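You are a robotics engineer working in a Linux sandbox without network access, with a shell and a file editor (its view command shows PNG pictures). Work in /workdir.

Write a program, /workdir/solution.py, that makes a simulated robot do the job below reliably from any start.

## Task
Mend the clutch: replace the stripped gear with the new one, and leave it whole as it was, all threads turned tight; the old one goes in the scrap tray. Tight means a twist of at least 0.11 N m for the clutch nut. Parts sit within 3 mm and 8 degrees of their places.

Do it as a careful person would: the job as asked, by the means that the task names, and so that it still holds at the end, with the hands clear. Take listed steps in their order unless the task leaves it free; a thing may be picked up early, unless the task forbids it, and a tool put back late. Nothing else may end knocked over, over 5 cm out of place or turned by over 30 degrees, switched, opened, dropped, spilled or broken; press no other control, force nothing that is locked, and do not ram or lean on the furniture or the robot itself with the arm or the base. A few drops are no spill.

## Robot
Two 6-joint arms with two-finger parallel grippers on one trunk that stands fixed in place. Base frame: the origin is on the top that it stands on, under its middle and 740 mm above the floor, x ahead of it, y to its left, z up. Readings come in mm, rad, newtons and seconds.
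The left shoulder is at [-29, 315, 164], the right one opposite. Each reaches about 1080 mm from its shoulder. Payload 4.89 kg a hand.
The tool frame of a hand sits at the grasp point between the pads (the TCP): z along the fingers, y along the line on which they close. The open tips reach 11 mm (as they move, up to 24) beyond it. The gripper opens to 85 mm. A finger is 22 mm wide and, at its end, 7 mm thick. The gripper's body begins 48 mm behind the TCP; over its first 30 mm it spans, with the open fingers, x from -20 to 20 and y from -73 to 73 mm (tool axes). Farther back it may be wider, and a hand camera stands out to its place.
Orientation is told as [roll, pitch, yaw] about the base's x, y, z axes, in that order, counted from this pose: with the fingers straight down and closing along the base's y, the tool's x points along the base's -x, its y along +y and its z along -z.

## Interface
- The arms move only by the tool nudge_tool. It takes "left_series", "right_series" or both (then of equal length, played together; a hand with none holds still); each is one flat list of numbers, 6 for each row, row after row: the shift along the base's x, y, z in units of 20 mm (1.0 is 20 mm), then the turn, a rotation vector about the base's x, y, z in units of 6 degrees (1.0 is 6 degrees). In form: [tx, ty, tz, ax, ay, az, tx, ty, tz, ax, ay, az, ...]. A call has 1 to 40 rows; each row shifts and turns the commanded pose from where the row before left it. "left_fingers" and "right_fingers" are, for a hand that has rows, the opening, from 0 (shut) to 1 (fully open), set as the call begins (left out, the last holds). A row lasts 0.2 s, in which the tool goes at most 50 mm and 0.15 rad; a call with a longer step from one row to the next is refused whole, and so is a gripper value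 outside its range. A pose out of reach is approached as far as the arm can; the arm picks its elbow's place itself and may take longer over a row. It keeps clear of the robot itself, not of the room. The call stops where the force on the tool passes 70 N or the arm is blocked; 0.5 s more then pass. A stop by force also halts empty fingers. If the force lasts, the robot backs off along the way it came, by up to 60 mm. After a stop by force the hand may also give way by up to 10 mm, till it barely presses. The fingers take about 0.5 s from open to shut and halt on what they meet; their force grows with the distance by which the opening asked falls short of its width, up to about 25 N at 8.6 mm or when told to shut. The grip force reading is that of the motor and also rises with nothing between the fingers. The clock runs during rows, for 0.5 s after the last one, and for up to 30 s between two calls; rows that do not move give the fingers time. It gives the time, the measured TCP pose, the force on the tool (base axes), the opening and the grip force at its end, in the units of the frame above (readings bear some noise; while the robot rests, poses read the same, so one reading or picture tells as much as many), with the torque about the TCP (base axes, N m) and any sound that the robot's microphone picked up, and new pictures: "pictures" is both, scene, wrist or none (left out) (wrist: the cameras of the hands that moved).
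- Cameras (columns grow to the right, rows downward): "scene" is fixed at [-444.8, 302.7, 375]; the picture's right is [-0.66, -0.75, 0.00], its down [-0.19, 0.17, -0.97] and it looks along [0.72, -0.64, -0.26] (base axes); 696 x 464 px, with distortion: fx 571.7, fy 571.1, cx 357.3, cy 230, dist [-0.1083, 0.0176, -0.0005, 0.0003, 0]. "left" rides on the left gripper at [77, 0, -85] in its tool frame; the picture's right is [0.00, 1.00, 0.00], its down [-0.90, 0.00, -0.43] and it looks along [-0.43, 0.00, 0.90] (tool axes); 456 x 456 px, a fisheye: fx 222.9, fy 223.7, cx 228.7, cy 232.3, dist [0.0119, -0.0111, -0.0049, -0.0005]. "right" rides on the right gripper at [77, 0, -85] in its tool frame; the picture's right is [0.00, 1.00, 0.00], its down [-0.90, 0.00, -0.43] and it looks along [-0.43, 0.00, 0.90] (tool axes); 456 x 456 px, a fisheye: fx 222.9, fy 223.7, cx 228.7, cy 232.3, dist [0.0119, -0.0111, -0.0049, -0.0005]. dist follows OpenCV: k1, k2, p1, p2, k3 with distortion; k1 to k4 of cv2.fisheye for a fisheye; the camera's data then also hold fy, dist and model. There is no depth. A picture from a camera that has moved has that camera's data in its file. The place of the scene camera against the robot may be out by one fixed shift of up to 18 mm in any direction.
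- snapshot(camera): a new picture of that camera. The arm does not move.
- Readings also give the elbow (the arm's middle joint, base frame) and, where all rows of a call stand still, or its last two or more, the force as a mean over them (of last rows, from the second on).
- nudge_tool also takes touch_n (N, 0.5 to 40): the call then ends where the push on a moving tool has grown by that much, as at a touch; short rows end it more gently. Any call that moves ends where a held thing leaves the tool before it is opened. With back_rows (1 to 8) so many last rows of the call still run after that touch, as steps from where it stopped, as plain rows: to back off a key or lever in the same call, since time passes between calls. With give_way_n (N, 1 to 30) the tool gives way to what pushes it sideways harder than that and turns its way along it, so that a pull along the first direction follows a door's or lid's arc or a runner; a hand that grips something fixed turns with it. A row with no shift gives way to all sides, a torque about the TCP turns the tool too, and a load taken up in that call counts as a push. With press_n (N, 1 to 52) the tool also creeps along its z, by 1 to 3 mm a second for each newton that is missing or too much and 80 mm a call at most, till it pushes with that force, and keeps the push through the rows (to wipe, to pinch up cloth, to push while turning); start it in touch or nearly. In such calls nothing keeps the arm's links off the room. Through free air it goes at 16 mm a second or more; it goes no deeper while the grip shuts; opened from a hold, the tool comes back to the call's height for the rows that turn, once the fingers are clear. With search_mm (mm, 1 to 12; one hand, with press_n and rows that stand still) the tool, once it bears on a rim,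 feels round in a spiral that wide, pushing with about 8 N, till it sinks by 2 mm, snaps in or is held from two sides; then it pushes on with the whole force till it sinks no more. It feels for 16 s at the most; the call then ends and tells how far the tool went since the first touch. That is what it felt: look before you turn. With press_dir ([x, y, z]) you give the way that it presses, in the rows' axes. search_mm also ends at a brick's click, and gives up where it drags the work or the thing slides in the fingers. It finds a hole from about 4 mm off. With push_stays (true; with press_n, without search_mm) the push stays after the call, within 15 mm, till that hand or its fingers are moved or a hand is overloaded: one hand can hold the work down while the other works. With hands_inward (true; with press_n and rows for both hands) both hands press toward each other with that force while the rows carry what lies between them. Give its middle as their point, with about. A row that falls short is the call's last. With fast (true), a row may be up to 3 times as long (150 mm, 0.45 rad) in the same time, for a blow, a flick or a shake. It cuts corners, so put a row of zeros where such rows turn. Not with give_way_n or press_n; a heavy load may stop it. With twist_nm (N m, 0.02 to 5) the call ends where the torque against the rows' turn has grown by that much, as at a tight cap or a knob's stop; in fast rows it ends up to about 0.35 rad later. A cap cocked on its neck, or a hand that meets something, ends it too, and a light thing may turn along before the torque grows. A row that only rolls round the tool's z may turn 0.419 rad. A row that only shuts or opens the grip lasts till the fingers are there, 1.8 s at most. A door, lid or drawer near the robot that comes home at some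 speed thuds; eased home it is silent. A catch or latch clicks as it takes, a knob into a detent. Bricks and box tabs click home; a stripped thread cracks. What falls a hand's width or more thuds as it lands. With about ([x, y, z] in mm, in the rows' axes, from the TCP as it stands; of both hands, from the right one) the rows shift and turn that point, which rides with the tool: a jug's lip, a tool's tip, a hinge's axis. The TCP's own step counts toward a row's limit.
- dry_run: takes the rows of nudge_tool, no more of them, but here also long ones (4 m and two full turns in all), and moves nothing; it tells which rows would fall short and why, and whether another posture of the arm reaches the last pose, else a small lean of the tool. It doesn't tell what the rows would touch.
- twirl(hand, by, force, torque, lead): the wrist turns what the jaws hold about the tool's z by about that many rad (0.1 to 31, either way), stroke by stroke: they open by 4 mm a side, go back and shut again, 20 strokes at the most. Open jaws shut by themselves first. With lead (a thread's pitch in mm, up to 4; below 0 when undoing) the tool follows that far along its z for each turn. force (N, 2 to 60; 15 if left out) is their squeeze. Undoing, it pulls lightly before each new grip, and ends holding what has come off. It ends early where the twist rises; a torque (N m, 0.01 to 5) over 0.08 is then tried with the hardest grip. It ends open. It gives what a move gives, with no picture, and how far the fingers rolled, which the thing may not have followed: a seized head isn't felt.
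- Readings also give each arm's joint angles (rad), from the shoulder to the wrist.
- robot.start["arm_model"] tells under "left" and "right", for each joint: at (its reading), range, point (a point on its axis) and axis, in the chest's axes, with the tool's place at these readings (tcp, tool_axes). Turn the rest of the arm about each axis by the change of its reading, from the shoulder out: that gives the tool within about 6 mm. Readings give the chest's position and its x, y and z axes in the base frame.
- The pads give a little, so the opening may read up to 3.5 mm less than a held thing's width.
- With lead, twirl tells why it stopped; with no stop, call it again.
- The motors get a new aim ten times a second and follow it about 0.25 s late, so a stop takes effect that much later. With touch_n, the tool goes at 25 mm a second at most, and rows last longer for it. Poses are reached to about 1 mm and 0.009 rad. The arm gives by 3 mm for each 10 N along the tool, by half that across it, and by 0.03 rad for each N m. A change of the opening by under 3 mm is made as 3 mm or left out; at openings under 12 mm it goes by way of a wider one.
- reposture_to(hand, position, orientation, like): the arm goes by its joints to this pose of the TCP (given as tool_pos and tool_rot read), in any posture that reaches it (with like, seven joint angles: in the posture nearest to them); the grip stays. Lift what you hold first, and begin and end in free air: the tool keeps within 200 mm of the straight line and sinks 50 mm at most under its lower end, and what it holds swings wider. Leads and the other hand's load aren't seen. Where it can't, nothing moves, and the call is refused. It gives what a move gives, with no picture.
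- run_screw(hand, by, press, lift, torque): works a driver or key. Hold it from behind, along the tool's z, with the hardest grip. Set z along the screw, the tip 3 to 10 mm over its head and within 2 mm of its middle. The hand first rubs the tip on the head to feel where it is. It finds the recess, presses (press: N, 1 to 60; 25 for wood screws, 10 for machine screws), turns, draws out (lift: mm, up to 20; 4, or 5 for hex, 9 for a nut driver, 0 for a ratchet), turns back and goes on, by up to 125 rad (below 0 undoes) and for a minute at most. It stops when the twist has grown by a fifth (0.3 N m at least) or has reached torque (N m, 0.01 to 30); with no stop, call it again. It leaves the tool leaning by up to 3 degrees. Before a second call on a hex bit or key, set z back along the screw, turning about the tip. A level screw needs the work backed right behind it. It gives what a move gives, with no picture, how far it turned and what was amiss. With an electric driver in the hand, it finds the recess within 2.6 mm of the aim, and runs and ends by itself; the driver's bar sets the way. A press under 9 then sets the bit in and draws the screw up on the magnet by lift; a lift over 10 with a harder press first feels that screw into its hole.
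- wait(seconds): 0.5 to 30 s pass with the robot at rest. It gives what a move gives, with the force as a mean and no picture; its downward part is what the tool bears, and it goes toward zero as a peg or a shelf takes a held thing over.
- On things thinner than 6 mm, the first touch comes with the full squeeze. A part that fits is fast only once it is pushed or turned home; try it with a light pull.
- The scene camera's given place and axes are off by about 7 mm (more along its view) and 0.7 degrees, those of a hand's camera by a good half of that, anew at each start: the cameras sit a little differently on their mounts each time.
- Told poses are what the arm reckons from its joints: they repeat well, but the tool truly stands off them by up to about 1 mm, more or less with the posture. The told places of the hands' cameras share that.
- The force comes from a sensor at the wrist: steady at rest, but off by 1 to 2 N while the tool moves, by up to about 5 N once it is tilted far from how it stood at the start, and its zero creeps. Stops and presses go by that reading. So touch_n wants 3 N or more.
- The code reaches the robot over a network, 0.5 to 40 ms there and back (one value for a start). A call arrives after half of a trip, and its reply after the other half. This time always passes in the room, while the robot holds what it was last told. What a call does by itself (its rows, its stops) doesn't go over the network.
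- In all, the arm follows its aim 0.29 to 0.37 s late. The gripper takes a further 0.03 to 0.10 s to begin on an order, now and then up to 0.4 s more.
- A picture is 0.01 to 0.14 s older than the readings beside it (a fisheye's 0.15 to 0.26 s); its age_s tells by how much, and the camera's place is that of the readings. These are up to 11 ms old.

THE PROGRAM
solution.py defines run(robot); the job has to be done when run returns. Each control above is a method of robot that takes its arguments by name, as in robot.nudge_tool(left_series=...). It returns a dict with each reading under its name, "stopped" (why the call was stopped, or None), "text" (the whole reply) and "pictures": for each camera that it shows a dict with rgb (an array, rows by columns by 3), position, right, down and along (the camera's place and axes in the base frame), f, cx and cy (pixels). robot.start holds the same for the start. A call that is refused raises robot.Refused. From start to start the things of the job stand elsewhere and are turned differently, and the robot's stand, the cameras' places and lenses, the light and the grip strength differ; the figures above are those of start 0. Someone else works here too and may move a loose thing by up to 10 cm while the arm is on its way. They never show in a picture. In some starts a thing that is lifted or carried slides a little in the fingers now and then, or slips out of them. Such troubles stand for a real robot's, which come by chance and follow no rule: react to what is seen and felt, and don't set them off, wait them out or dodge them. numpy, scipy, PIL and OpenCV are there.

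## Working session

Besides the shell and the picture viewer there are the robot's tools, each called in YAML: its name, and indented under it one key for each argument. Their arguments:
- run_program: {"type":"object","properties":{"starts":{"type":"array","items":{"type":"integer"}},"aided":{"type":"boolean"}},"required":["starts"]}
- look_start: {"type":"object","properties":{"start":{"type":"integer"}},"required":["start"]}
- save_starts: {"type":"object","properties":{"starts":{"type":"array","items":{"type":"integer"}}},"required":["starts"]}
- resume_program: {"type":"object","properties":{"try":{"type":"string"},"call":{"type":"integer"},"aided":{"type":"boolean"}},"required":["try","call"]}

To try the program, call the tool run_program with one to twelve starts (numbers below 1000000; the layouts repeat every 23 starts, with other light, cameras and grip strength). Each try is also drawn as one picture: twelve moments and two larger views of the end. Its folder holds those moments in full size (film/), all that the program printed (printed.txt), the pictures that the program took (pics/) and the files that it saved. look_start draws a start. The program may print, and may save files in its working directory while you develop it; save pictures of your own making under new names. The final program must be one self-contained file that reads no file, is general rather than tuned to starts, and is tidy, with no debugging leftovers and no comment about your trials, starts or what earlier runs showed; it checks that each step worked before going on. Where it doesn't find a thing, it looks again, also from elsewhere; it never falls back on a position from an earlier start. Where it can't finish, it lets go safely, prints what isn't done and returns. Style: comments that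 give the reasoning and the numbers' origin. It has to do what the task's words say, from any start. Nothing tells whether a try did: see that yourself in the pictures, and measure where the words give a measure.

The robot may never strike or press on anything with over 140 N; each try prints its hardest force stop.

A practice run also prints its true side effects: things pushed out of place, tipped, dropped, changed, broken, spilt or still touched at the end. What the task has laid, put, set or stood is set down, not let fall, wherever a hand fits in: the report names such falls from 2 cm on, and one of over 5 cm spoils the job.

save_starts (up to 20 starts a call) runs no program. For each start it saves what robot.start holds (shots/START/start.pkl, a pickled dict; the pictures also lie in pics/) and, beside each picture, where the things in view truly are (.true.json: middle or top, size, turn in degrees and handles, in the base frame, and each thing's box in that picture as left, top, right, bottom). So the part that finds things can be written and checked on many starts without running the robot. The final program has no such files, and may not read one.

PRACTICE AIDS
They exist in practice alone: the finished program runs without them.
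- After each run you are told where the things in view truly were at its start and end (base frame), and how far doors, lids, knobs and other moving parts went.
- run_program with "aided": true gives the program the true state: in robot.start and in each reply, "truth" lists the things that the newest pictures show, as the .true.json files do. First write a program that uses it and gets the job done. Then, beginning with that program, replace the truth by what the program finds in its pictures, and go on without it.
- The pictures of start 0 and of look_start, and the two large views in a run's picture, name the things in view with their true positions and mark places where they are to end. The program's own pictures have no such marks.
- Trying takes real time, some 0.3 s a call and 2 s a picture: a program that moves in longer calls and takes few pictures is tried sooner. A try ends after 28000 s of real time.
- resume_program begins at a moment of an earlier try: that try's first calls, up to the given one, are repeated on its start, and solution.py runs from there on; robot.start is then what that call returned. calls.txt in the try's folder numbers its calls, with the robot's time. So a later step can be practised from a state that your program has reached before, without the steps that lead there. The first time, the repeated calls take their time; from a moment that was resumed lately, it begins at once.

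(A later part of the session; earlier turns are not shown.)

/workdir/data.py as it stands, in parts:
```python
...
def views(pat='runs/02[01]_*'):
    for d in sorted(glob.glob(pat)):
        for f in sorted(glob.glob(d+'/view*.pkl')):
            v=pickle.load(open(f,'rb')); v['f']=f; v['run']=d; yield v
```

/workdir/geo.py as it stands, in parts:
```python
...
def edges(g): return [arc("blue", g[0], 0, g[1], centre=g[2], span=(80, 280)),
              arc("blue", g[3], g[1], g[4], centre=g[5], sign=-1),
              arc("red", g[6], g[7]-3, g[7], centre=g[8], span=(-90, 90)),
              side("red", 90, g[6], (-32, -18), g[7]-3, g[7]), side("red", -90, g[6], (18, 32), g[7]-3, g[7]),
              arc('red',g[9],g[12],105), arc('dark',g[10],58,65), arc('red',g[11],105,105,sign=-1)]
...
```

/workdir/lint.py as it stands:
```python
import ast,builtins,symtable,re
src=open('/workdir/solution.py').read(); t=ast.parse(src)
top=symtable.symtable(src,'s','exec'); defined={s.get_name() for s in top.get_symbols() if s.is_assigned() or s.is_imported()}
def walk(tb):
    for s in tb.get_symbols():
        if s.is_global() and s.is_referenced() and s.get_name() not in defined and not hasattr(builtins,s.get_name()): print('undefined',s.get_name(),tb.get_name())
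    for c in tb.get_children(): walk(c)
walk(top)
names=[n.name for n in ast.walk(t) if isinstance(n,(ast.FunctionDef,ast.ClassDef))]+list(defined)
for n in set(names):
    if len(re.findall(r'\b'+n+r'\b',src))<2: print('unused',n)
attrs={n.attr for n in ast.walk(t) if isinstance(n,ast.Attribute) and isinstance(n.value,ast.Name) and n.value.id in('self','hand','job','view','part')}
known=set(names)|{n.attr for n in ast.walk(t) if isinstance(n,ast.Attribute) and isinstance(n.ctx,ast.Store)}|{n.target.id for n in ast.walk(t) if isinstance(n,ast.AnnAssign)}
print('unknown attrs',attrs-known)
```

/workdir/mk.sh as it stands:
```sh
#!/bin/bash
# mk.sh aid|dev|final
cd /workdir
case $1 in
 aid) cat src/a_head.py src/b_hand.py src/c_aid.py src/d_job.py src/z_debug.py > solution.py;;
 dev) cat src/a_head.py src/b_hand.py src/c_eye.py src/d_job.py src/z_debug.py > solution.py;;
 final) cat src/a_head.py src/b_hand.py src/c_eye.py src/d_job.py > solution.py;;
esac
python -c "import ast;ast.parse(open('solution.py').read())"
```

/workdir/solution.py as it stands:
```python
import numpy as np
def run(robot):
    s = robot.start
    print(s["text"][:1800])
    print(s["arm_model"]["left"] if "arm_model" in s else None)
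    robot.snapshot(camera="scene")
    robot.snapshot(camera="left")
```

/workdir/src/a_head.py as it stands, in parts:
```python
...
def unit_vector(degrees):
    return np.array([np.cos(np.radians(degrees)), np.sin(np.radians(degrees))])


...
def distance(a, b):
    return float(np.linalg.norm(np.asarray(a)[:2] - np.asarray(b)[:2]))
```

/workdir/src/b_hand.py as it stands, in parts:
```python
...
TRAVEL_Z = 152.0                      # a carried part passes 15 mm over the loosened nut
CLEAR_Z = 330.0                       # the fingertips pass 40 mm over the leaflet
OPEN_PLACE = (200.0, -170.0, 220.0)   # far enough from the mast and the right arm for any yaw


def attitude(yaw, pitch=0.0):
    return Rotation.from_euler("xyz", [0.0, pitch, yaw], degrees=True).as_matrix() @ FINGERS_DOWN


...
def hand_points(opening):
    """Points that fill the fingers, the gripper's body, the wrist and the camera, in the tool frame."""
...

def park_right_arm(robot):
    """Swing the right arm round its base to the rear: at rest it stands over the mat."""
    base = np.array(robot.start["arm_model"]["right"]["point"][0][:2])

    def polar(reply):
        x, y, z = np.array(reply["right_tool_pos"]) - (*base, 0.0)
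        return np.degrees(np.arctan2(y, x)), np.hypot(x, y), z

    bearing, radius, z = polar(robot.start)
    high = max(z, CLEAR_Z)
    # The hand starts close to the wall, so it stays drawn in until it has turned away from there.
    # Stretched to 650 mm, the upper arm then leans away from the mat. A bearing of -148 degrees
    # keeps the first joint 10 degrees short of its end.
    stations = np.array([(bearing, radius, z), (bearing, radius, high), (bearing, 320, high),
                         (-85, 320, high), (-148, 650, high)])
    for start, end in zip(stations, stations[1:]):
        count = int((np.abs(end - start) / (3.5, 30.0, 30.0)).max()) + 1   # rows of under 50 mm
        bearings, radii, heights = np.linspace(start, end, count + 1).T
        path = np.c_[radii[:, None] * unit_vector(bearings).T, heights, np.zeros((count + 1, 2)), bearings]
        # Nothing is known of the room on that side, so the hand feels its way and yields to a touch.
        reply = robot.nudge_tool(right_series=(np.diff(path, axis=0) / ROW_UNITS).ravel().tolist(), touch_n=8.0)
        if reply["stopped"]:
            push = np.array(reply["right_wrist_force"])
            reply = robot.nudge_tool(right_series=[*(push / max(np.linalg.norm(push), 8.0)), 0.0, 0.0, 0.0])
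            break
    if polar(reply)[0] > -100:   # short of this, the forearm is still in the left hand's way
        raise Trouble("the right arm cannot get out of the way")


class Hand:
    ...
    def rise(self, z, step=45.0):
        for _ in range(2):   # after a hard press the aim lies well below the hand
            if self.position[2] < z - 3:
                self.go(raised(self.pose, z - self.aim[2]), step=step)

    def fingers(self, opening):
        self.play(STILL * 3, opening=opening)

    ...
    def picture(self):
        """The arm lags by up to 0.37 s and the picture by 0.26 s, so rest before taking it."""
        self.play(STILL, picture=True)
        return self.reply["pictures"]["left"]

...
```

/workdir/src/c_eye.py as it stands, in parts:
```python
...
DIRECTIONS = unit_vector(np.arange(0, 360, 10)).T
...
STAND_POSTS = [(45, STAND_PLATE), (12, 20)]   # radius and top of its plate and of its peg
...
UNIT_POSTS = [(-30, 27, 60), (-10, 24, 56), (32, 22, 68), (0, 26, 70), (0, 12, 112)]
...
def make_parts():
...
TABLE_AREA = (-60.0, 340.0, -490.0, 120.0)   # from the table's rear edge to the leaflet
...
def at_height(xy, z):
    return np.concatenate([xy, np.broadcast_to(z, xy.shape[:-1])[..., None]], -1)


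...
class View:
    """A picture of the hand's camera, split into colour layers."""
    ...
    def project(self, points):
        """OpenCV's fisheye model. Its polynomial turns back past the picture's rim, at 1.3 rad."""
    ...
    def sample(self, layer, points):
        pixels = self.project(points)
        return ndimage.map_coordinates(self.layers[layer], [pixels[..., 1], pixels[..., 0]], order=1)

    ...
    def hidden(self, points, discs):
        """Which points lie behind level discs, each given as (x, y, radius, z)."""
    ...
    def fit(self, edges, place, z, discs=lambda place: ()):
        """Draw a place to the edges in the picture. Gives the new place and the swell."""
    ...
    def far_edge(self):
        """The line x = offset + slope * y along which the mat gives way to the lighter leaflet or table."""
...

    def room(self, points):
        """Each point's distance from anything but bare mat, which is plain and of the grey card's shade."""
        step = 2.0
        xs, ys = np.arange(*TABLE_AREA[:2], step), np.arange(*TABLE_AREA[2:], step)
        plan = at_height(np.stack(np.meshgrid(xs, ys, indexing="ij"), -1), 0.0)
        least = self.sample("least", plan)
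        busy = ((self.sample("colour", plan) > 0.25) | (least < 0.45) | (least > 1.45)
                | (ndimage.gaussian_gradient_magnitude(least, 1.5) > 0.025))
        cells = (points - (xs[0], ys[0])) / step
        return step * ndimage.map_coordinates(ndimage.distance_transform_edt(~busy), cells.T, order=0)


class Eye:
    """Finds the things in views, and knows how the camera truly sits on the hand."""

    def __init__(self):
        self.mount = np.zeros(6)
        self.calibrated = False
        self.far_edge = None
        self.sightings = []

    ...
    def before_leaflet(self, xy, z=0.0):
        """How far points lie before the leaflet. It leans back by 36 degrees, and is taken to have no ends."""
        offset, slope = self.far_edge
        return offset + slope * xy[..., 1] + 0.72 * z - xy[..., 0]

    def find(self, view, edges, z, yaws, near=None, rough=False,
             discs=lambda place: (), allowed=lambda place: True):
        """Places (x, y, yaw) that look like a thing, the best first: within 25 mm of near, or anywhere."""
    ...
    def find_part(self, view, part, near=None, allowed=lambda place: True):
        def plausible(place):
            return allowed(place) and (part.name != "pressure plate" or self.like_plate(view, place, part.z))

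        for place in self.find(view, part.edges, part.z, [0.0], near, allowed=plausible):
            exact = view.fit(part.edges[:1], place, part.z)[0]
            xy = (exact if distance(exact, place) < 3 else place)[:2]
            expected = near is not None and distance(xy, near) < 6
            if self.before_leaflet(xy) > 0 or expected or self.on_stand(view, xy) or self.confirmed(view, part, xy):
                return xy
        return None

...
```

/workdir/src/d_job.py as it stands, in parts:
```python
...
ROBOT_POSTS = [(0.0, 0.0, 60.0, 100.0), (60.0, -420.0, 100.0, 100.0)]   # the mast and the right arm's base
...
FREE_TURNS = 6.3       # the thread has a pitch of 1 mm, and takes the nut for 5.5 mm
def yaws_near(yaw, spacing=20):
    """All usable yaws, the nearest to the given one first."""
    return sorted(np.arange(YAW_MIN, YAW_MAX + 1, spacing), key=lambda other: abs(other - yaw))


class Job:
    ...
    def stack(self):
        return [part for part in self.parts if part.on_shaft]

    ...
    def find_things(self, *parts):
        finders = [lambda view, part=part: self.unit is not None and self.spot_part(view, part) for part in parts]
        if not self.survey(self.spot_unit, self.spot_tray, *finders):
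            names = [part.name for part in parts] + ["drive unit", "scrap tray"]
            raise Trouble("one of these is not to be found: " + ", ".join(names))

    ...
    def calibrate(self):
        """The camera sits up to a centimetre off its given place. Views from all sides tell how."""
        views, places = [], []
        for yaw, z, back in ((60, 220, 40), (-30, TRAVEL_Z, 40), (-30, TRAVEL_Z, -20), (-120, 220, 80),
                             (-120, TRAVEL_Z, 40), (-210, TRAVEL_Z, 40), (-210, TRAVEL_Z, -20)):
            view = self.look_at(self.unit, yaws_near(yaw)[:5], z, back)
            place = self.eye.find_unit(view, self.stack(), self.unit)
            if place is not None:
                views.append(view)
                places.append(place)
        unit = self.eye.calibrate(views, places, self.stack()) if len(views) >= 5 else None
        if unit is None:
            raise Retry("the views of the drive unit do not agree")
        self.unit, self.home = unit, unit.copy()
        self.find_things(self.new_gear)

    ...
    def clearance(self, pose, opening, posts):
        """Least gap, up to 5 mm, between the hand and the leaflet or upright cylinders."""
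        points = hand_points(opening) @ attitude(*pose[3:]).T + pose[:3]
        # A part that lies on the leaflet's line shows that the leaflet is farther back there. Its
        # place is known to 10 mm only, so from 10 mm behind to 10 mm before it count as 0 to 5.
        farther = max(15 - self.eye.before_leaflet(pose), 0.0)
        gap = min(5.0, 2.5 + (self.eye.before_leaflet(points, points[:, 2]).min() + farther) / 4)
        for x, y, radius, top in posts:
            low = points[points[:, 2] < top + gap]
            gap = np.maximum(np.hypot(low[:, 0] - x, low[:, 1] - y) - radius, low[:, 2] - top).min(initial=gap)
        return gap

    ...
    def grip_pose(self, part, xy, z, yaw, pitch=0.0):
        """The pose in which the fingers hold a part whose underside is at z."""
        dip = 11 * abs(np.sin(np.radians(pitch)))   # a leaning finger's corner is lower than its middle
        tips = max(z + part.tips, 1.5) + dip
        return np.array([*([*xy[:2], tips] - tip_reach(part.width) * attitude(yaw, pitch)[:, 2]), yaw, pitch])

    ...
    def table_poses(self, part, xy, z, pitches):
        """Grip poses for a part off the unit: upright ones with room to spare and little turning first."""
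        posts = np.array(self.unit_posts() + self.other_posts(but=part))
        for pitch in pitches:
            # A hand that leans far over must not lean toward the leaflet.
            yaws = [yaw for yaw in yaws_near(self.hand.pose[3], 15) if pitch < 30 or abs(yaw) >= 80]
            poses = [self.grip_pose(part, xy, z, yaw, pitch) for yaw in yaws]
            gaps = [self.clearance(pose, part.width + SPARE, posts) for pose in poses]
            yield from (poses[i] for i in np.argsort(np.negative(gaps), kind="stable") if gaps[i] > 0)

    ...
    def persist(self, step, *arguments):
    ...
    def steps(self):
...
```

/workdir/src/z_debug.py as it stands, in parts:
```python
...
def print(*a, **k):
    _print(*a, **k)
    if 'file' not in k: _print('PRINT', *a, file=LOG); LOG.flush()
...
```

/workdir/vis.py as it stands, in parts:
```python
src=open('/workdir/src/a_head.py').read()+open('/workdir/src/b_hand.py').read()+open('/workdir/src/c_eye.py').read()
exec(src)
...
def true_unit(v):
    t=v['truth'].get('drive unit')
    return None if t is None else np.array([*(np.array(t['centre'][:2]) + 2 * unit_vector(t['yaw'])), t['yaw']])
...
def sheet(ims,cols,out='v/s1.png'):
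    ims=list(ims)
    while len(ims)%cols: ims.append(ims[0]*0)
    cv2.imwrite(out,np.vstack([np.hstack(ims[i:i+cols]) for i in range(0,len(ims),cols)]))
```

resume_program:
  try: "038_start109"
  call: 384
  aided: true

```text
start 109: the program ran to its end; ended at 545 s after 2 calls; force stops 0; side effects: slipper nut is still touched; picture: runs/041_start109/film.png
truly, at the start (base frame, mm): drive unit middle [289.0, -310.0, 51.0], turned -88.0 degrees; new gear middle [151.0, -313.0, 17.0], turned -100.0 degrees; pressure plate middle [289.0, -312.0, 71.0], turned -88.0 degrees; clutch spring middle [289.0, -312.0, 85.0], turned -88.0 degrees; clutch nut middle [289.0, -312.0, 98.0], turned -88.0 degrees; stripped gear middle [289.0, -312.0, 62.0], turned -88.0 degrees; scrap tray top [173.0, -171.0, 4.0], turned -111.0 degrees; leaflet middle [429.0, -190.0, 133.0], turned -90.0 degrees
truly, at the end (base frame, mm): drive unit middle [290.0, -311.0, 51.0], turned -87.0 degrees; new gear middle [290.0, -313.0, 62.0], turned 168.0 degrees; pressure plate middle [290.0, -313.0, 72.0], turned -127.0 degrees; clutch spring middle [290.0, -313.0, 85.0], turned -89.0 degrees; clutch nut middle [259.0, -88.0, 69.0], turned 1.0 degrees; stripped gear middle [174.0, -172.0, 8.0], turned 5.0 degrees; scrap tray top [173.0, -171.0, 4.0], turned -111.0 degrees; scrap tray middle [173.0, -171.0, 11.0], turned -111.0 degrees; leaflet middle [429.0, -190.0, 133.0], turned -90.0 degrees; gear stand middle [151.0, -313.0, 9.0], turned -100.0 degrees
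time_s: 545.0
left_tool_pos: [249.2, -79.9, 79.3]
left_tool_rot: [0.002, 1.224, 2.44]
left_wrist_force: [2.3, 2.0, -2.1]
left_ft_torque: [-0.33, -0.13, -0.33]
left_grip_width: 21.6
left_grasp_force: 31.3
left_joint angles: [1.138, 0.798, 0.0, 2.381, 4.37, 1.977, -2.985]
left_elbow: [181.0, 141.1, 461.0]
right_tool_pos: [-491.8, -764.6, 330.7]
right_tool_rot: [-0.001, 0.0, -2.433]
right_wrist_force: [0.5, -0.6, -0.1]
right_ft_torque: [0.09, 0.05, 0.0]
right_grip_width: 85.2
right_grasp_force: 0.1
right_joint angles: [-2.791, 0.347, 0.0, 1.201, 1.55, 1.573, -0.358]
right_elbow: [-72.9, -476.0, 564.0]
left joints allow a turn about the tool's z of: [0.0, -5.934]
the left forearm leant on something, up to 118 N
chest position: [-0.0, 0.0, 164.0]
chest axes: [[1.0, 0.0, 0.0], [0.0, 1.0, 0.0], [0.0, 0.0, 1.0]]
hardest press of base, trunk or arm so far: 93 N
stops so far: 1
stopped in row 32 (left hand): the arm was blocked (forearm on something outside); the commanded pose is now the measured one
{'at': [0.65747, 0.06318, 0.0, 1.45386, 1.51721, 1.57045, 0.65799], 'range': [[-2.96706, 2.96706], [-1.65806, 1.95477], [0.0, 0.0], [0.03491, 2.86234], [-1.15192, 4.76475], [-2.96706, 2.96706], [-3.05433, 3.05433]], 'point': [[60.0, 420.0, 0.0], [-24.3, 310.8, 0.0], [-24.3, 310.8, 0.0], [77.0, 398.1, 424.2], [386.8, 158.9, 445.2], [309.2, 58.3, 445.2], [388.4, -2.8, 345.3]], 'axis': [[0.0, 0.0, -1.0], [0.611, 0.7916, 0.0], [0.0, 0.0, 0.0], [0.611, 0.7916, 0.0], [-0.611, -0.7916, 0.0], [0.7916, -0.6111, 0.0002], [0.0001, 0.0005, 1.0]], 'slides': [False, False, False, False, False, False, False], 'tcp': [388.4, -2.9, 203.2], 'tool_axes': [[-1.0, -0.0007, 0.0001], [-0.0007, 1.0, -0.0005], [-0.0001, -0.0005, -1.0]]}
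```

```bash
cd /workdir && sed -n 335,386p runs/038_start109/calls.txt | tr '\n' ';'; ls runs | tail -2
```

```text
335 515.1 s nudge_tool;336 516.0 s nudge_tool;337 516.0 s dry_run;338 520.5 s nudge_tool;339 521.3 s nudge_tool;340 521.4 s dry_run;341 529.0 s nudge_tool;342 529.9 s nudge_tool;343 530.0 s dry_run;344 532.1 s nudge_tool;345 534.1 s nudge_tool;346 535.4 s nudge_tool;347 536.9 s nudge_tool;348 536.9 s dry_run;349 537.0 s dry_run;350 537.0 s dry_run;351 537.1 s dry_run;352 537.2 s dry_run;353 537.2 s dry_run;354 537.2 s dry_run;355 537.2 s dry_run;356 537.2 s dry_run;357 537.3 s dry_run;358 537.3 s dry_run;359 537.3 s dry_run;360 537.3 s dry_run;361 537.4 s dry_run;362 537.4 s dry_run;363 537.4 s dry_run;364 537.5 s dry_run;365 537.5 s dry_run;366 537.5 s dry_run;367 537.6 s dry_run;368 537.6 s dry_run;369 537.6 s dry_run;370 537.6 s dry_run;371 537.6 s dry_run;372 537.7 s dry_run;373 537.7 s dry_run;374 537.8 s dry_run;375 537.8 s dry_run;376 537.8 s dry_run;377 537.8 s dry_run;378 537.9 s dry_run;379 537.9 s dry_run;380 537.9 s dry_run;381 537.9 s dry_run;382 538.0 s dry_run;383 538.0 s dry_run;384 545.0 s nudge_tool;385 548.6 s nudge_tool;386 548.7 s dry_run;040_start109
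041_start109
```

View /workdir/runs/041_start109/film.png

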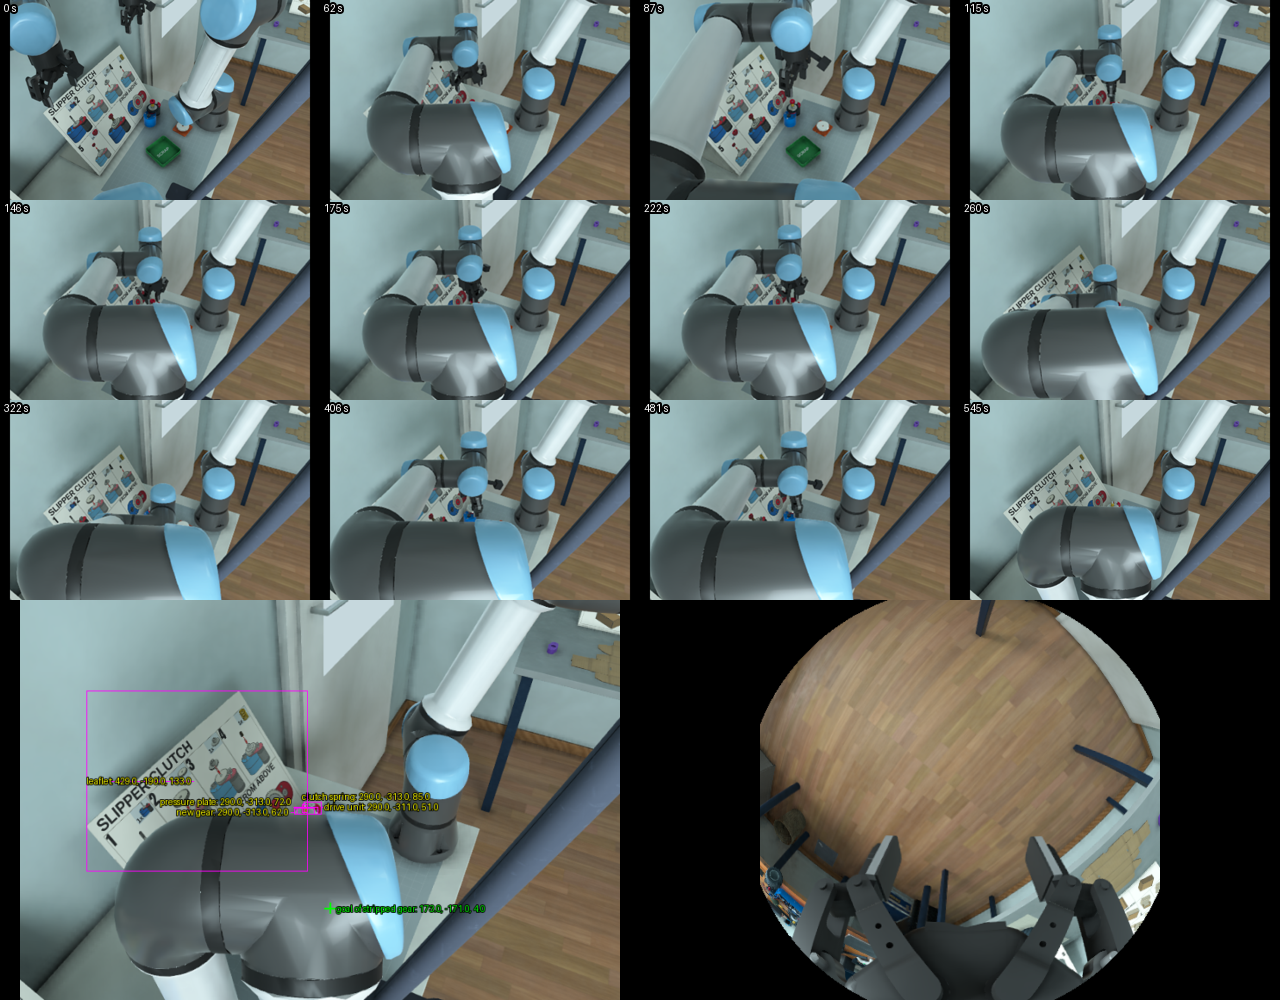

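```bash
cd /workdir && cat src/t_tip.py; cat > fk.py <<'E'
import numpy as np
from scipy.spatial.transform import Rotation as Rot
M={'at': [0.65747, 0.06318, 0.0, 1.45386, 1.51721, 1.57045, 0.65799], 'point': [[60.0, 420.0, 0.0], [-24.3, 310.8, 0.0], [-24.3, 310.8, 0.0], [77.0, 398.1, 424.2], [386.8, 158.9, 445.2], [309.2, 58.3, 445.2], [388.4, -2.8, 345.3]], 'axis': [[0.0, 0.0, -1.0], [0.611, 0.7916, 0.0], [0.0, 0.0, 0.0], [0.611, 0.7916, 0.0], [-0.611, -0.7916, 0.0], [0.7916, -0.6111, 0.0002], [0.0001, 0.0005, 1.0]], 'tcp': [388.4, -2.9, 203.2]}
def fk(q):
    P=np.array(M['point']+[M['tcp']]);A=np.array(M['axis'])
    for i in range(7):
        R=Rot.from_rotvec(A[i]*(q[i]-M['at'][i])).as_matrix()
        P[i+1:]=(P[i+1:]-P[i])@R.T+P[i]; A[i+1:]=A[i+1:]@R.T
    return P+[0,0,164]
if __name__=='__main__':
    print(np.round(fk([1.138, 0.798, 0.0, 2.381, 4.37, 1.977, -2.985])))
    print(np.round(fk([1.122, 0.262, 0.0, 1.319, 1.583, 1.571, 1.124])))
E
python fk.py; grep -h "aim" runs/0*/log.txt | python -c "
import sys,re
seen=set()
for l in sys.stdin:
    m=re.search(r'aim \[([^]]*)\]',l)
    if m:
        v=[float(x) for x in m.group(1).split(',')]
        if len(v)==5 and abs(v[4])>30 and v[2]<30:
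            k=tuple(round(x,-1) for x in (v[0],v[1],v[3],v[4]))
            if k not in seen: seen.add(k); print(v)
"
```

```text
def truth(job, name):
    t = [t for t in job.hand.reply.get('truth', []) if t['name'] == name]
    return (t[0]['centre'], t[0]['tilt']) if t else None
def run(robot):
    job = Job(robot)
    job.eye.mount, job.eye.calibrated = np.array(MOUNT), True
    job.stand = np.array([34., -288.]); job.new_gear.on_shaft = True; job.old_gear.on_shaft = False; job.old_gear.xy = np.array([152., -26.]); job.old_gear.z = 4.
    job.nut.on_shaft = False
    job.hand.rise(TRAVEL_Z)
    job.find_things(job.nut)
    try:
        TEST(job)
    except Trouble as e:
        print('TROUBLE', e)
def TEST(job):
    nut, spring = job.nut, job.spring
    def lay(part):
        job.locate(part); t, b = job.posture(part)
        if t == 0: job.tip_back(part, 180, 0)
    def flip(part):
        job.locate(part); t, b = job.posture(part)
        if t == 90: job.tip_back(part, 90, b + 180)
    def up(part):
        job.locate(part); job.stand_up(part)
    job.persist(job.take_off, spring)
    for k in range(3):
        job.persist(lay, spring); print('spring laid', truth(job, 'clutch spring'))
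        job.persist(up, spring); print('spring up', truth(job, 'clutch spring'))
    job.persist(lay, nut); print('nut laid', truth(job, 'clutch nut'))
    job.persist(flip, nut); print('nut flipped', truth(job, 'clutch nut'))
    job.persist(up, nut); print('nut up', truth(job, 'clutch nut'))
[[ 60. 420. 164.]
 [-65. 362. 164.]
 [-65. 362. 164.]
 [181. 141. 461.]
 [175. 154.  69.]
 [ 60. 101.  69.]
 [147.   6. 128.]
 [249. -80.  80.]]
[[  60.  420.  164.]
 [ -64.  360.  164.]
 [ -64.  360.  164.]
 [ 102.  318.  575.]
 [ 272.  -35.  570.]
 [ 157.  -91.  570.]
 [ 201. -181.  471.]
 [ 201. -181.  329.]]
[76.3, -142.8, 28.3, -145.0, 42.3]
[81.4, -135.9, 26.2, 79.9, 33.9]
[62.1, -146.5, 29.5, -160.0, 70.0]
[67.0, -144.7, 29.5, -160.0, 70.0]
[72.1, -146.5, 29.5, -160.0, 70.0]
[76.0, -144.2, 27.5, -129.9, 34.2]
[76.8, -143.3, 29.4, -145.0, 33.9]
[93.7, -225.9, 29.5, -160.0, 70.0]
[92.0, -224.7, 29.5, -160.1, 70.4]
[104.4, -120.9, 29.5, -145.0, 70.0]
[103.3, -121.6, 21.2, -145.5, 69.7]
```

```bash
cd /workdir && rm -rf src_bak2 && cp -r src src_bak2 && python - <<'E'
s=open('src/b_hand.py').read()
s=s.replace('''def park_right_arm(robot):''','''def wrist_points(pose):
    """Points round the left arm's wrist joints, in the base frame. The forearm's end comes last.

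    By the arm's model, the links from the TCP back are 242, 100 and 127 mm long and square to each
    other, and the middle one runs 133 mm beside the arm's base. Their housings are 100 mm thick at
    most, and reach 20 mm past the joints.
    """
    along = attitude(*pose[3:])[:, 2]
    joint = pose[:3] - 242 * along
    x, y = joint[:2] - LEFT_BASE
    across = np.append(unit_vector(np.degrees(np.arctan2(y, x) + np.arcsin(133 / np.hypot(x, y))) + 90), 0.0)
    link = np.cross(across, along)
    corner = joint + 100 * link / np.linalg.norm(link)
    line = np.vstack([np.linspace(joint - 20 * along, corner, 4), np.linspace(corner, corner + 147 * across, 5)])
    ball = np.array([way for way in product((1, 0, -1), repeat=3) if any(way)])
    return (line[:, None] + 50 * ball / np.linalg.norm(ball, axis=1)[:, None]).reshape(-1, 3)


def park_right_arm(robot):''')
s=s.replace('''OPEN_PLACE = (200.0''','''LEFT_BASE = (60.0, 420.0)             # the arm's first axis
OPEN_PLACE = (200.0''')
open('src/b_hand.py','w').write(s)

s=open('src/d_job.py').read()
old='''        """Least gap, up to 5 mm, between the hand and the leaflet or upright cylinders."""
        points = hand_points(opening) @ attitude(*pose[3:]).T + pose[:3]
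'''
new='''        """Least gap, up to 5 mm, between the hand or wrist and the leaflet or upright cylinders."""
        wrist = wrist_points(pose)
        # Fingers that point away from the arm's base bring the forearm down, out beside the mat
        # where nothing is measured. It stays a hand's width over the table.
        if wrist[-1, 2] < 110:
            return 0.0
        points = np.vstack([hand_points(opening) @ attitude(*pose[3:]).T + pose[:3], wrist])
'''
assert old in s
s=s.replace(old,new)
old='''            # A hand that leans far over must not lean toward the leaflet.
            yaws = [yaw for yaw in yaws_near(self.hand.pose[3], 15) if pitch < 30 or abs(yaw) >= 80]
            poses = [self.grip_pose(part, xy, z, yaw, pitch) for yaw in yaws]
'''
new='''            poses = [self.grip_pose(part, xy, z, yaw, pitch) for yaw in yaws_near(self.hand.pose[3], 15)]
'''
assert old in s
s=s.replace(old,new)
open('src/d_job.py','w').write(s)

s=open('src/c_eye.py').read()
old=s[s.index('    def room(self, points):'):s.index('class Eye:')]
new='''    def plan(self, layer, z, step):
        """A layer over the whole table, as from straight above if all were at one height."""
        xs, ys = np.arange(*TABLE_AREA[:2], step), np.arange(*TABLE_AREA[2:], step)
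        return self.sample(layer, at_height(np.stack(np.meshgrid(xs, ys, indexing="ij"), -1), z))

    def patches(self, layer, z, narrowest, widest):
        """The middles of those patches of a colour whose width lies within limits in every direction."""
        labels, _ = ndimage.label(self.plan(layer, z, 1.0) > 0.25)
        for cells in ndimage.value_indices(labels, ignore_value=0).values():
            points = np.transpose(cells) + TABLE_AREA[::2]
            widths = np.ptp(points @ DIRECTIONS.T, axis=0)
            if narrowest < widths.min() and widths.max() < widest:
                yield points.mean(axis=0)

    def room(self, points):
        """Each point's distance from anything but bare mat, which is plain and of the grey card's shade."""
        step = 2.0
        least, colour = (self.plan(layer, 0.0, step) for layer in ("least", "colour"))
        busy = ((colour > 0.25) | (least < 0.45) | (least > 1.45)
                | (ndimage.gaussian_gradient_magnitude(least, 1.5) > 0.025))
        cells = (points - TABLE_AREA[::2]) / step
        return step * ndimage.map_coordinates(ndimage.distance_transform_edt(~busy), cells.T, order=0)


'''
s=s.replace(old,new)
open('src/c_eye.py','w').write(s)
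E
cat > tw.py <<'E'
from vis import *
from fk import fk
for q,pose in (([1.138, 0.798, 0.0, 2.381, 4.37, 1.977, -2.985],[249.2,-79.9,79.3,-220.2,70.1]),([1.122, 0.262, 0.0, 1.319, 1.583, 1.571, 1.124],[200.6,-181,328.8,0,0])):
    w=wrist_points(np.array(pose)).reshape(9,26,3).mean(1); print(np.round(w)); print(np.round(fk(q)[4:6]), wrist_points(np.array(pose))[-1])
E
python tw.py
cat > blob.py <<'E'
from vis import *
import sys
exec(open('/workdir/src/d_job.py').read())
parts=make_parts()
n=0;hit=collections.Counter();ims=[]
run=None
for v in views('runs/03[0-9]_*'):
    if v['who']!='survey': continue
    view=View(v['pic'],v['mount']); eye=Eye()
    if v['run']!=run: run=v['run']; fe=view.far_edge()
    eye.far_edge=fe
    u=true_unit(v)
    if u is None: continue
    n+=1
    posts=np.array(ROBOT_POSTS+[(*(u[:2]+a*unit_vector(u[2])),r,t) for a,r,t in UNIT_POSTS])
    for part in parts[:2]:
        t=v['truth'].get(part.name)
        lying=t is not None and t['centre'][2]<20
        found=False
        for xy in view.patches(part.edges[0].layer,part.height/2,0.6*min(part.height,part.width),1.4*np.hypot(part.height,part.width)):
            if not (np.all(np.linalg.norm(posts[:,:2]-xy,axis=1)>posts[:,2]) and not view.hidden(at_height(xy[None],part.height),posts)[0]): continue
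            if lying and distance(xy,t['centre'])<8: found=True; continue
            if eye.before_leaflet(xy)>0:
                print(v['f'],part.name,np.round(xy),np.round(v['p']),'held',v['held'], t and t['centre']); hit['false',part.name]+=1
                c=view.project(at_height(xy[None],6.))[0]
                ims.append(cv2.resize(cv2.getRectSubPix(view.picture['rgb'],(60,60),tuple(c))[:,:,::-1],None,fx=3,fy=3))
        if lying: hit['true' if found else 'miss',part.name]+=1
print(n,hit)
if ims: sheet(ims[:48],8)
E
time python blob.py | tail -40
```

```text
[[ 61.  79. 168.]
 [ 61.  86. 135.]
 [ 60.  94. 102.]
 [ 60. 101.  69.]
 [ 60. 101.  69.]
 [ 93. 116.  69.]
 [127. 131.  69.]
 [160. 147.  69.]
 [194. 162.  69.]]
[[175. 154.  69.]
 [ 60. 101.  69.]] [164.71439463 133.08646449  39.95815092]
[[ 201. -181.  591.]
 [ 186. -151.  584.]
 [ 172. -121.  577.]
 [ 157.  -91.  571.]
 [ 157.  -91.  571.]
 [ 191.  -75.  571.]
 [ 224.  -59.  571.]
 [ 257.  -43.  571.]
 [ 290.  -27.  571.]]
[[272. -35. 570.]
 [157. -91. 570.]] [261.06419109 -56.15073961 541.93248654]
runs/030_start18/view027.pkl clutch spring [111. -99.] [ 200. -180.  330.] held None None
runs/030_start18/view033.pkl clutch spring [ 211. -200.] [ 199. -180.  330.] held None None
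runs/031_start58/view023.pkl clutch spring [ 149. -190.] [ 199. -180.  330.] held None None
runs/031_start58/view024.pkl clutch spring [ 150. -189.] [ 150. -180.  331.] held None None
runs/031_start58/view025.pkl clutch spring [ 151. -191.] [ 170. -300.  301.] held None None
runs/033_start54/view026.pkl clutch spring [ 101. -180.] [ 201. -179.  330.] held None None
runs/033_start54/view030.pkl clutch spring [ 100. -179.] [ 200. -180.  331.] held None None
runs/033_start54/view034.pkl clutch spring [ 100. -181.] [ 200. -180.  330.] held None None
runs/035_start70/view027.pkl clutch spring [ 159. -119.] [ 199. -179.  330.] held None None
runs/035_start75/view026.pkl clutch spring [114. -91.] [ 200. -180.  331.] held None None
194 Counter({('true', 'clutch nut'): 50, ('true', 'clutch spring'): 29, ('false', 'clutch spring'): 10, ('miss', 'clutch spring'): 2})
real	0m21.885s
user	0m17.200s
sys	0m2.585s
```

```bash
cd /workdir && python - <<'E'
s=open('src/b_hand.py').read()
a=s.index('def wrist_points'); b=s.index('def park_right_arm')
s=s[:a]+'''def wrist_line(pose):
    """Points on the middle line of the left arm, from behind the gripper to the end of the forearm.

    By the arm's model, the links from the TCP back are 242, 100 and 127 mm long and square to each
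    other, and the second runs 133 mm beside the arm's base. The housings reach 20 mm past the joints.
    """
    along = attitude(*pose[3:])[:, 2]
    joint = pose[:3] - 242 * along
    x, y = joint[:2] - LEFT_BASE
    across = np.append(unit_vector(np.degrees(np.arctan2(y, x) + np.arcsin(133 / np.hypot(x, y))) + 90), 0.0)
    link = np.cross(across, along)
    corner = joint + 100 * link / np.linalg.norm(link)
    return np.vstack([np.linspace(joint - 20 * along, corner, 4), np.linspace(corner, corner + 147 * across, 5)])


'''+s[b:]
s=s.replace('''LEFT_BASE = (60.0, 420.0)             # the arm's first axis
''','')
s=s.replace('''# far enough from the mast and the right arm for any yaw
''','''# far enough from the mast and the right arm for any yaw
LEFT_BASE = (60.0, 420.0)             # the first joint's axis in the arm's model
# Points on a ball as thick as the arm's wrist, which is 100 mm at most.
WRIST_BALL = np.array([50 * np.array(way) / np.linalg.norm(way) for way in product((-1, 0, 1), repeat=3) if any(way)])
''')
open('src/b_hand.py','w').write(s)

s=open('src/d_job.py').read()
a=s.index('        wrist = wrist_points(pose)'); b=s.index("        # A part that lies on the leaflet's line")
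s=s[:a]+'''        wrist = wrist_line(pose)
        # Fingers that point away from the arm's base bring the forearm down, out beside the mat
        # where nothing is measured. Its underside has to stay a hand's width over the table.
        if wrist[-1, 2] < 150:
            return 0.0
        points = np.vstack([hand_points(opening) @ attitude(*pose[3:]).T + pose[:3], *(wrist[:, None] + WRIST_BALL)])
'''+s[b:]
open('src/d_job.py','w').write(s)

s=open('src/c_eye.py').read()
old=s[s.index("        for place in self.find(view, part.edges, part.z, [0.0], near, allowed=plausible):"):s.index("            expected = near is not None")]
new='''        places = []
        for place in self.find(view, part.edges, part.z, [0.0], near, allowed=plausible):
            exact = view.fit(part.edges[:1], place, part.z)[0]
            places.append((exact if distance(exact, place) < 3 else place)[:2])
        if part.tilts and near is None:
            # Tipped over, it is not round from above. Shade and a slanting view change its size by up to 40 percent.
            sizes = 0.6 * min(part.height, part.width), 1.4 * np.hypot(part.height, part.width)
            places += filter(allowed, view.patches(part.edges[0].layer, part.z + part.height / 2, *sizes))
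        for xy in places:
'''
s=s.replace(old,new)
open('src/c_eye.py','w').write(s)
E
./mk.sh final; python lint.py; grep -h "= touch_nut" runs/039_start111/log.txt runs/039_start109/log.txt; grep -h "= calibrate" runs/039_start111/log.txt runs/039_start109/log.txt
cat > src/t_res.py <<'E'

def run(robot):
    job = Job(robot)
    job.eye.mount, job.eye.calibrated = np.array(MOUNT), True
    job.stand = [(*STAND, r, t) for r, t in STAND_POSTS]
    job.new_gear.on_shaft = True; job.old_gear.on_shaft = False; job.old_gear.xy = np.array(OLD); job.old_gear.z = 4.
    job.nut.on_shaft = False; job.nut_top = NUT_TOP; job.turns = FREE_TURNS
    job.hand.rise(TRAVEL_Z)
    job.find_things()
    for step in job.steps()[-4:]:
        job.persist(*step[1:])
    print("done")
E
```

```text
unknown attrs set()
   = touch_nut 128.6
   = touch_nut 129.3
   = touch_nut 129.0
   = touch_nut 129.6
   = calibrate [71.35, -189.52, -77.3] [-3.7, 0.0, -2.3, -0.2, 0.0, 0.0]
   = calibrate [289.54, -312.53, -87.93] [-3.7, -0.3, -2.9, 0.4, -0.7, 0.2]
```

```bash
cd /workdir && (cat src/a_head.py src/b_hand.py src/c_eye.py src/d_job.py src/z_debug.py; echo 'MOUNT=[-3.7, 0.0, -2.3, -0.2, 0.0, 0.0]; STAND=(198.,-332.); OLD=(200.,-26.); NUT_TOP=128.6'; cat src/t_res.py) > solution.py
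```

```text
(no output)
```

resume_program:
  try: "038_start111"
  call: 311
  aided: true

```text
start 111: the program ran to its end; ended at 743 s after 177 calls; force stops 0; side effects: none; picture: runs/042_start111/film.png
truly, at the start (base frame, mm): drive unit middle [71.0, -187.0, 51.0], turned -77.0 degrees; new gear middle [198.0, -332.0, 17.0], turned -64.0 degrees; pressure plate middle [71.0, -189.0, 71.0], turned -77.0 degrees; clutch spring middle [71.0, -189.0, 85.0], turned -77.0 degrees; clutch nut middle [71.0, -189.0, 98.0], turned -77.0 degrees; stripped gear middle [71.0, -189.0, 62.0], turned -77.0 degrees; scrap tray top [200.0, -25.0, 4.0], turned -90.0 degrees; leaflet middle [406.0, -81.0, 133.0], turned -85.0 degrees; scrap tray middle [200.0, -25.0, 11.0], turned -90.0 degrees
truly, at the end (base frame, mm): drive unit middle [74.0, -190.0, 51.0], turned -77.0 degrees; new gear middle [75.0, -192.0, 61.0], turned -145.0 degrees; pressure plate middle [75.0, -192.0, 71.0], turned -82.0 degrees; clutch spring middle [74.0, -192.0, 85.0], turned -54.0 degrees; clutch nut middle [75.0, -192.0, 98.0], turned 175.0 degrees; stripped gear middle [200.0, -26.0, 8.0], turned 5.0 degrees; scrap tray top [200.0, -25.0, 4.0], turned -90.0 degrees; leaflet middle [406.0, -81.0, 133.0], turned -85.0 degrees; scrap tray middle [200.0, -25.0, 11.0], turned -90.0 degrees; gear stand middle [198.0, -332.0, 9.0], turned -64.0 degrees
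done
```

```bash
cd /workdir && (cat src/a_head.py src/b_hand.py src/c_eye.py src/d_job.py src/z_debug.py; echo 'MOUNT=[-3.7, -0.3, -2.9, 0.4, -0.7, 0.2]; STAND=(151.,-313.); OLD=(174.,-172.); NUT_TOP=129.0'; cat src/t_res.py) > solution.py; sed -n 286,312p runs/038_start109/calls.txt | tr '\n' ';'
```

```text
286 431.7 s nudge_tool;287 432.9 s nudge_tool;288 434.4 s nudge_tool;289 435.8 s nudge_tool;290 435.9 s dry_run;291 438.1 s nudge_tool;292 439.0 s nudge_tool;293 439.0 s dry_run;294 443.5 s nudge_tool;295 444.3 s nudge_tool;296 444.4 s dry_run;297 448.6 s nudge_tool;298 449.5 s nudge_tool;299 449.7 s dry_run;300 455.5 s nudge_tool;301 457.6 s nudge_tool;302 458.8 s nudge_tool;303 460.9 s nudge_tool;304 461.0 s dry_run;305 461.0 s dry_run;306 464.5 s nudge_tool;307 466.3 s nudge_tool;308 469.5 s nudge_tool;309 470.7 s nudge_tool;310 472.2 s nudge_tool;311 473.6 s nudge_tool;312 473.6 s dry_run;
```

resume_program:
  try: "038_start109"
  call: 339
  aided: true

```text
start 109: the program ran to its end; ended at 780 s after 246 calls; force stops 0; side effects: none; picture: runs/043_start109/film.png
truly, at the start (base frame, mm): drive unit middle [289.0, -310.0, 51.0], turned -88.0 degrees; new gear middle [151.0, -313.0, 17.0], turned -100.0 degrees; pressure plate middle [289.0, -312.0, 71.0], turned -88.0 degrees; clutch spring middle [289.0, -312.0, 85.0], turned -88.0 degrees; clutch nut middle [289.0, -312.0, 98.0], turned -88.0 degrees; stripped gear middle [289.0, -312.0, 62.0], turned -88.0 degrees; scrap tray top [173.0, -171.0, 4.0], turned -111.0 degrees; leaflet middle [429.0, -190.0, 133.0], turned -90.0 degrees
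truly, at the end (base frame, mm): drive unit middle [291.0, -313.0, 51.0], turned -93.0 degrees; new gear middle [291.0, -315.0, 61.0], turned 163.0 degrees; pressure plate middle [292.0, -315.0, 71.0], turned -132.0 degrees; clutch spring middle [292.0, -315.0, 85.0], turned -97.0 degrees; clutch nut middle [291.0, -315.0, 98.0], turned -22.0 degrees; stripped gear middle [174.0, -172.0, 8.0], turned 5.0 degrees; scrap tray top [173.0, -171.0, 4.0], turned -111.0 degrees; scrap tray middle [173.0, -171.0, 11.0], turned -111.0 degrees; leaflet middle [429.0, -190.0, 133.0], turned -90.0 degrees; gear stand middle [151.0, -313.0, 9.0], turned -100.0 degrees
a move was stopped (stopped in row 8 (left hand): the arm was blocked (forearm on something outside); the commanded pose is now the measured one); trying again
done
```

```bash
cd /workdir && for d in 042_start111 043_start109; do echo == $d; grep -n -E "posture clutch|tip_back|MOVED|PRINT|find_part" runs/$d/log.txt | cut -c1-260 | head -50; done
```

```text
== 042_start111
13:   = find_part clutch nut [179.77, -197.22]
23:   = posture clutch nut [ 177.7 -197.4] [ 90. -45.] 
24:501.2 go<tip_back<stand_up<fetch 25 35.5  pos [177.5, -197.4, 50.7] aim [177.7, -197.4, 50.0, -44.5, 0.0] F [0.1, -0.7, -0.2] Tz 0.03 w 35.2 0.0 
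25:503.3 go<feel_down<close_on<tip_back 7 None {'touch_n': 3.0} pos [177.6, -197.0, 25.1] aim [177.7, -197.4, 25.0, -44.5, 0.0] F [0.0, -1.2, 0.4] Tz 0.04 w 35.2 0.1 
26:504.6 weigh<close_on<tip_back<stand_up 3 None  pos [177.6, -197.0, 25.1] aim [177.7, -197.4, 25.0, -44.5, 0.0] F [0.1, -0.9, 0.4] Tz 0.05 w 35.2 0.1 
27:506.1 fingers<close_on<tip_back<stand_up 3 12.5  pos [177.6, -197.0, 25.0] aim [177.7, -197.4, 25.0, -44.5, 0.0] F [0.1, -0.9, 0.4] Tz 0.05 w 21.6 27.7 
28:509.9 go<set_down<lay_aside<tip_back 15 None  pos [160.2, -159.6, 50.1] aim [160.0, -160.0, 50.0, -25.0, 0.0] F [0.0, -0.5, 0.1] Tz 0.04 w 21.6 27.5 
33:519.6 go<set_down<lay_aside<tip_back 4 None  pos [160.1, -159.4, 70.0] aim [160.2, -159.8, 70.0, -24.9, -0.2] F [-0.2, -0.3, -0.5] Tz 0.0 w 31.6 0.0 
43:   = posture clutch nut [ 160.5 -159.4] [ 90. 337.] 
44:539.8 go<tip_back<stand_up<fetch 6 35.5  pos [166.4, -162.9, 52.0] aim [167.0, -162.2, 51.3, -203.3, -8.0] F [-0.3, -1.1, 0.3] Tz 0.01 w 35.6 0.0 
45:541.9 go<feel_down<close_on<tip_back 7 None {'touch_n': 3.0} pos [166.5, -162.6, 26.1] aim [167.0, -162.2, 26.3, -203.3, -8.0] F [-0.2, -0.9, 0.7] Tz 0.01 w 35.6 0.1 
46:543.2 weigh<close_on<tip_back<stand_up 3 None  pos [166.5, -162.6, 26.2] aim [167.0, -162.2, 26.3, -203.3, -8.0] F [-0.3, -1.1, 0.8] Tz 0.0 w 35.6 0.0 
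47:544.7 fingers<close_on<tip_back<stand_up 3 12.5  pos [166.5, -162.6, 26.1] aim [167.0, -162.2, 26.3, -203.3, -8.0] F [-0.3, -1.1, 0.8] Tz 0.0 w 21.6 27.3 
48:556.8 go<set_down<lay_aside<tip_back 53 None  pos [163.9, -173.8, 45.5] aim [163.6, -173.6, 45.5, -70.0, 69.7] F [1.9, -1.9, 3.4] Tz 0.25 w 21.6 27.6 
49:      MOVED clutch nut [161.0, -160.0, 12.0] -> [160.0, -161.0, 36.0] rel [-4.0, -0.2, 14.8] -> [-4.4, 0.8, 15.8] tilt 90 12 yaw 66.0 -162.0
53:      MOVED clutch nut [160.0, -162.0, 12.0] -> [161.0, -164.0, 7.0] rel [-4.7, 0.2, 14.9] -> [-10.0, 0.4, 14.5] tilt 12 0 yaw -162.0 -163.0
55:565.8 go<set_down<lay_aside<tip_back 4 None  pos [164.2, -173.7, 66.2] aim [164.1, -173.7, 66.5, -69.7, 69.9] F [1.6, -1.7, 2.9] Tz 0.15 w 31.6 0.0 
65:   = posture clutch nut [ 160.9 -164.4] [ 0. 10.] 
69:   = find_part clutch nut [160.22, -163.83]
159:   = find_part stripped gear [199.3, -25.67]
160:PRINT done
== 043_start109
13:   = find_part clutch nut [261.81, -221.05]
23:   = posture clutch nut [ 259.  -220.3] [ 90. -39.] 
24:545.7 go<tip_back<stand_up<fetch 7 35.5  pos [264.5, -224.7, 51.2] aim [264.5, -224.7, 51.3, -218.9, -8.0] F [0.2, 0.1, 0.2] Tz 0.01 w 36.0 0.1 
25:547.8 go<feel_down<close_on<tip_back 7 None {'touch_n': 3.0} pos [264.7, -225.1, 26.6] aim [264.5, -224.7, 26.3, -218.9, -8.0] F [0.5, -0.4, 0.3] Tz 0.02 w 36.0 0.0 
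26:549.0 weigh<close_on<tip_back<stand_up 3 None  pos [264.7, -225.1, 26.1] aim [264.5, -224.7, 26.3, -218.9, -8.0] F [0.2, -0.2, 0.5] Tz 0.02 w 36.0 0.1 
27:550.5 fingers<close_on<tip_back<stand_up 3 12.5  pos [264.7, -225.1, 26.1] aim [264.5, -224.7, 26.3, -218.9, -8.0] F [0.2, -0.2, 0.5] Tz 0.04 w 21.6 32.5 
28:571.0 go<set_down<lay_aside<tip_back 80 None  pos [199.7, -51.7, 44.5] aim [199.0, -50.9, 45.1, 49.9, 70.1] F [-0.6, 1.2, -0.5] Tz 0.22 w 21.6 32.3 
29:      MOVED clutch nut [259.0, -221.0, 11.0] -> [191.0, -61.0, 35.0] rel [-4.9, 0.4, 15.9] -> [-4.7, 0.6, 15.2] tilt 90 12 yaw 51.0 -89.0
32:PRINT a move was stopped (stopped in row 8 (left hand): the arm was blocked (forearm on something outside); the commanded pose is now the measured one); trying again
35:      MOVED clutch nut [194.0, -62.0, 140.0] -> [234.0, -262.0, 32.0] rel [-5.3, -0.5, 15.3] -> [-5.2, -0.3, 15.6] tilt 12 58 yaw -90.0 34.0
39:      MOVED clutch nut [234.0, -262.0, 10.0] -> [225.0, -258.0, 7.0] rel [-5.4, -0.4, 15.8] -> [-15.6, -0.2, 14.4] tilt 58 0 yaw 34.0 19.0
57:   = posture clutch nut [ 224.8 -258.3] [   0. -110.] 
61:   = find_part clutch nut [223.73, -257.85]
86:      MOVED drive unit [291.0, -311.0, 51.0] -> [291.0, -312.0, 51.0] rel [-2.2, 1.0, 76.0] -> [-1.5, -2.0, 75.3] tilt 0 0 yaw -88.0 -91.0
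150:   = find_part stripped gear [174.16, -171.68]
151:PRINT done
```

```bash
cd /workdir && python - <<'E'
s=open('src/d_job.py').read()
a=s.index('        # Fingers that point away from the arm'); b=s.index("        points = np.vstack([hand_points(opening)")
s=s[:a]+'''        # A far lean brings the wrist down. It has to stay over the table, and left of the mat,
        # where other things stand that are not measured, about as high as with upright fingers.
        if np.any(wrist[:, 2] < np.where(wrist[:, 1] > -20, 200, 85)):
            return 0.0
'''+s[b:]
open('src/d_job.py','w').write(s)
E
(cat src/a_head.py src/b_hand.py src/c_eye.py src/d_job.py src/z_debug.py; echo 'MOUNT=[-3.7, -0.3, -2.9, 0.4, -0.7, 0.2]; STAND=(151.,-313.); OLD=(174.,-172.); NUT_TOP=129.0'; cat src/t_res.py) > solution.py
```

```text
(no output)
```

resume_program:
  try: "038_start109"
  call: 339
  aided: true

```text
start 109: the program ran to its end; ended at 742 s after 362 calls; force stops 0; side effects: none; picture: runs/044_start109/film.png
truly, at the start (base frame, mm): drive unit middle [289.0, -310.0, 51.0], turned -88.0 degrees; new gear middle [151.0, -313.0, 17.0], turned -100.0 degrees; pressure plate middle [289.0, -312.0, 71.0], turned -88.0 degrees; clutch spring middle [289.0, -312.0, 85.0], turned -88.0 degrees; clutch nut middle [289.0, -312.0, 98.0], turned -88.0 degrees; stripped gear middle [289.0, -312.0, 62.0], turned -88.0 degrees; scrap tray top [173.0, -171.0, 4.0], turned -111.0 degrees; leaflet middle [429.0, -190.0, 133.0], turned -90.0 degrees
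truly, at the end (base frame, mm): drive unit middle [294.0, -316.0, 51.0], turned -92.0 degrees; new gear middle [294.0, -318.0, 61.0], turned 163.0 degrees; pressure plate middle [294.0, -318.0, 71.0], turned -132.0 degrees; clutch spring middle [294.0, -318.0, 85.0], turned -95.0 degrees; clutch nut middle [294.0, -318.0, 98.0], turned 22.0 degrees; stripped gear middle [174.0, -172.0, 8.0], turned 5.0 degrees; scrap tray top [173.0, -171.0, 4.0], turned -111.0 degrees; scrap tray middle [173.0, -171.0, 11.0], turned -111.0 degrees; leaflet middle [429.0, -190.0, 133.0], turned -90.0 degrees; gear stand middle [151.0, -313.0, 9.0], turned -100.0 degrees
done
```

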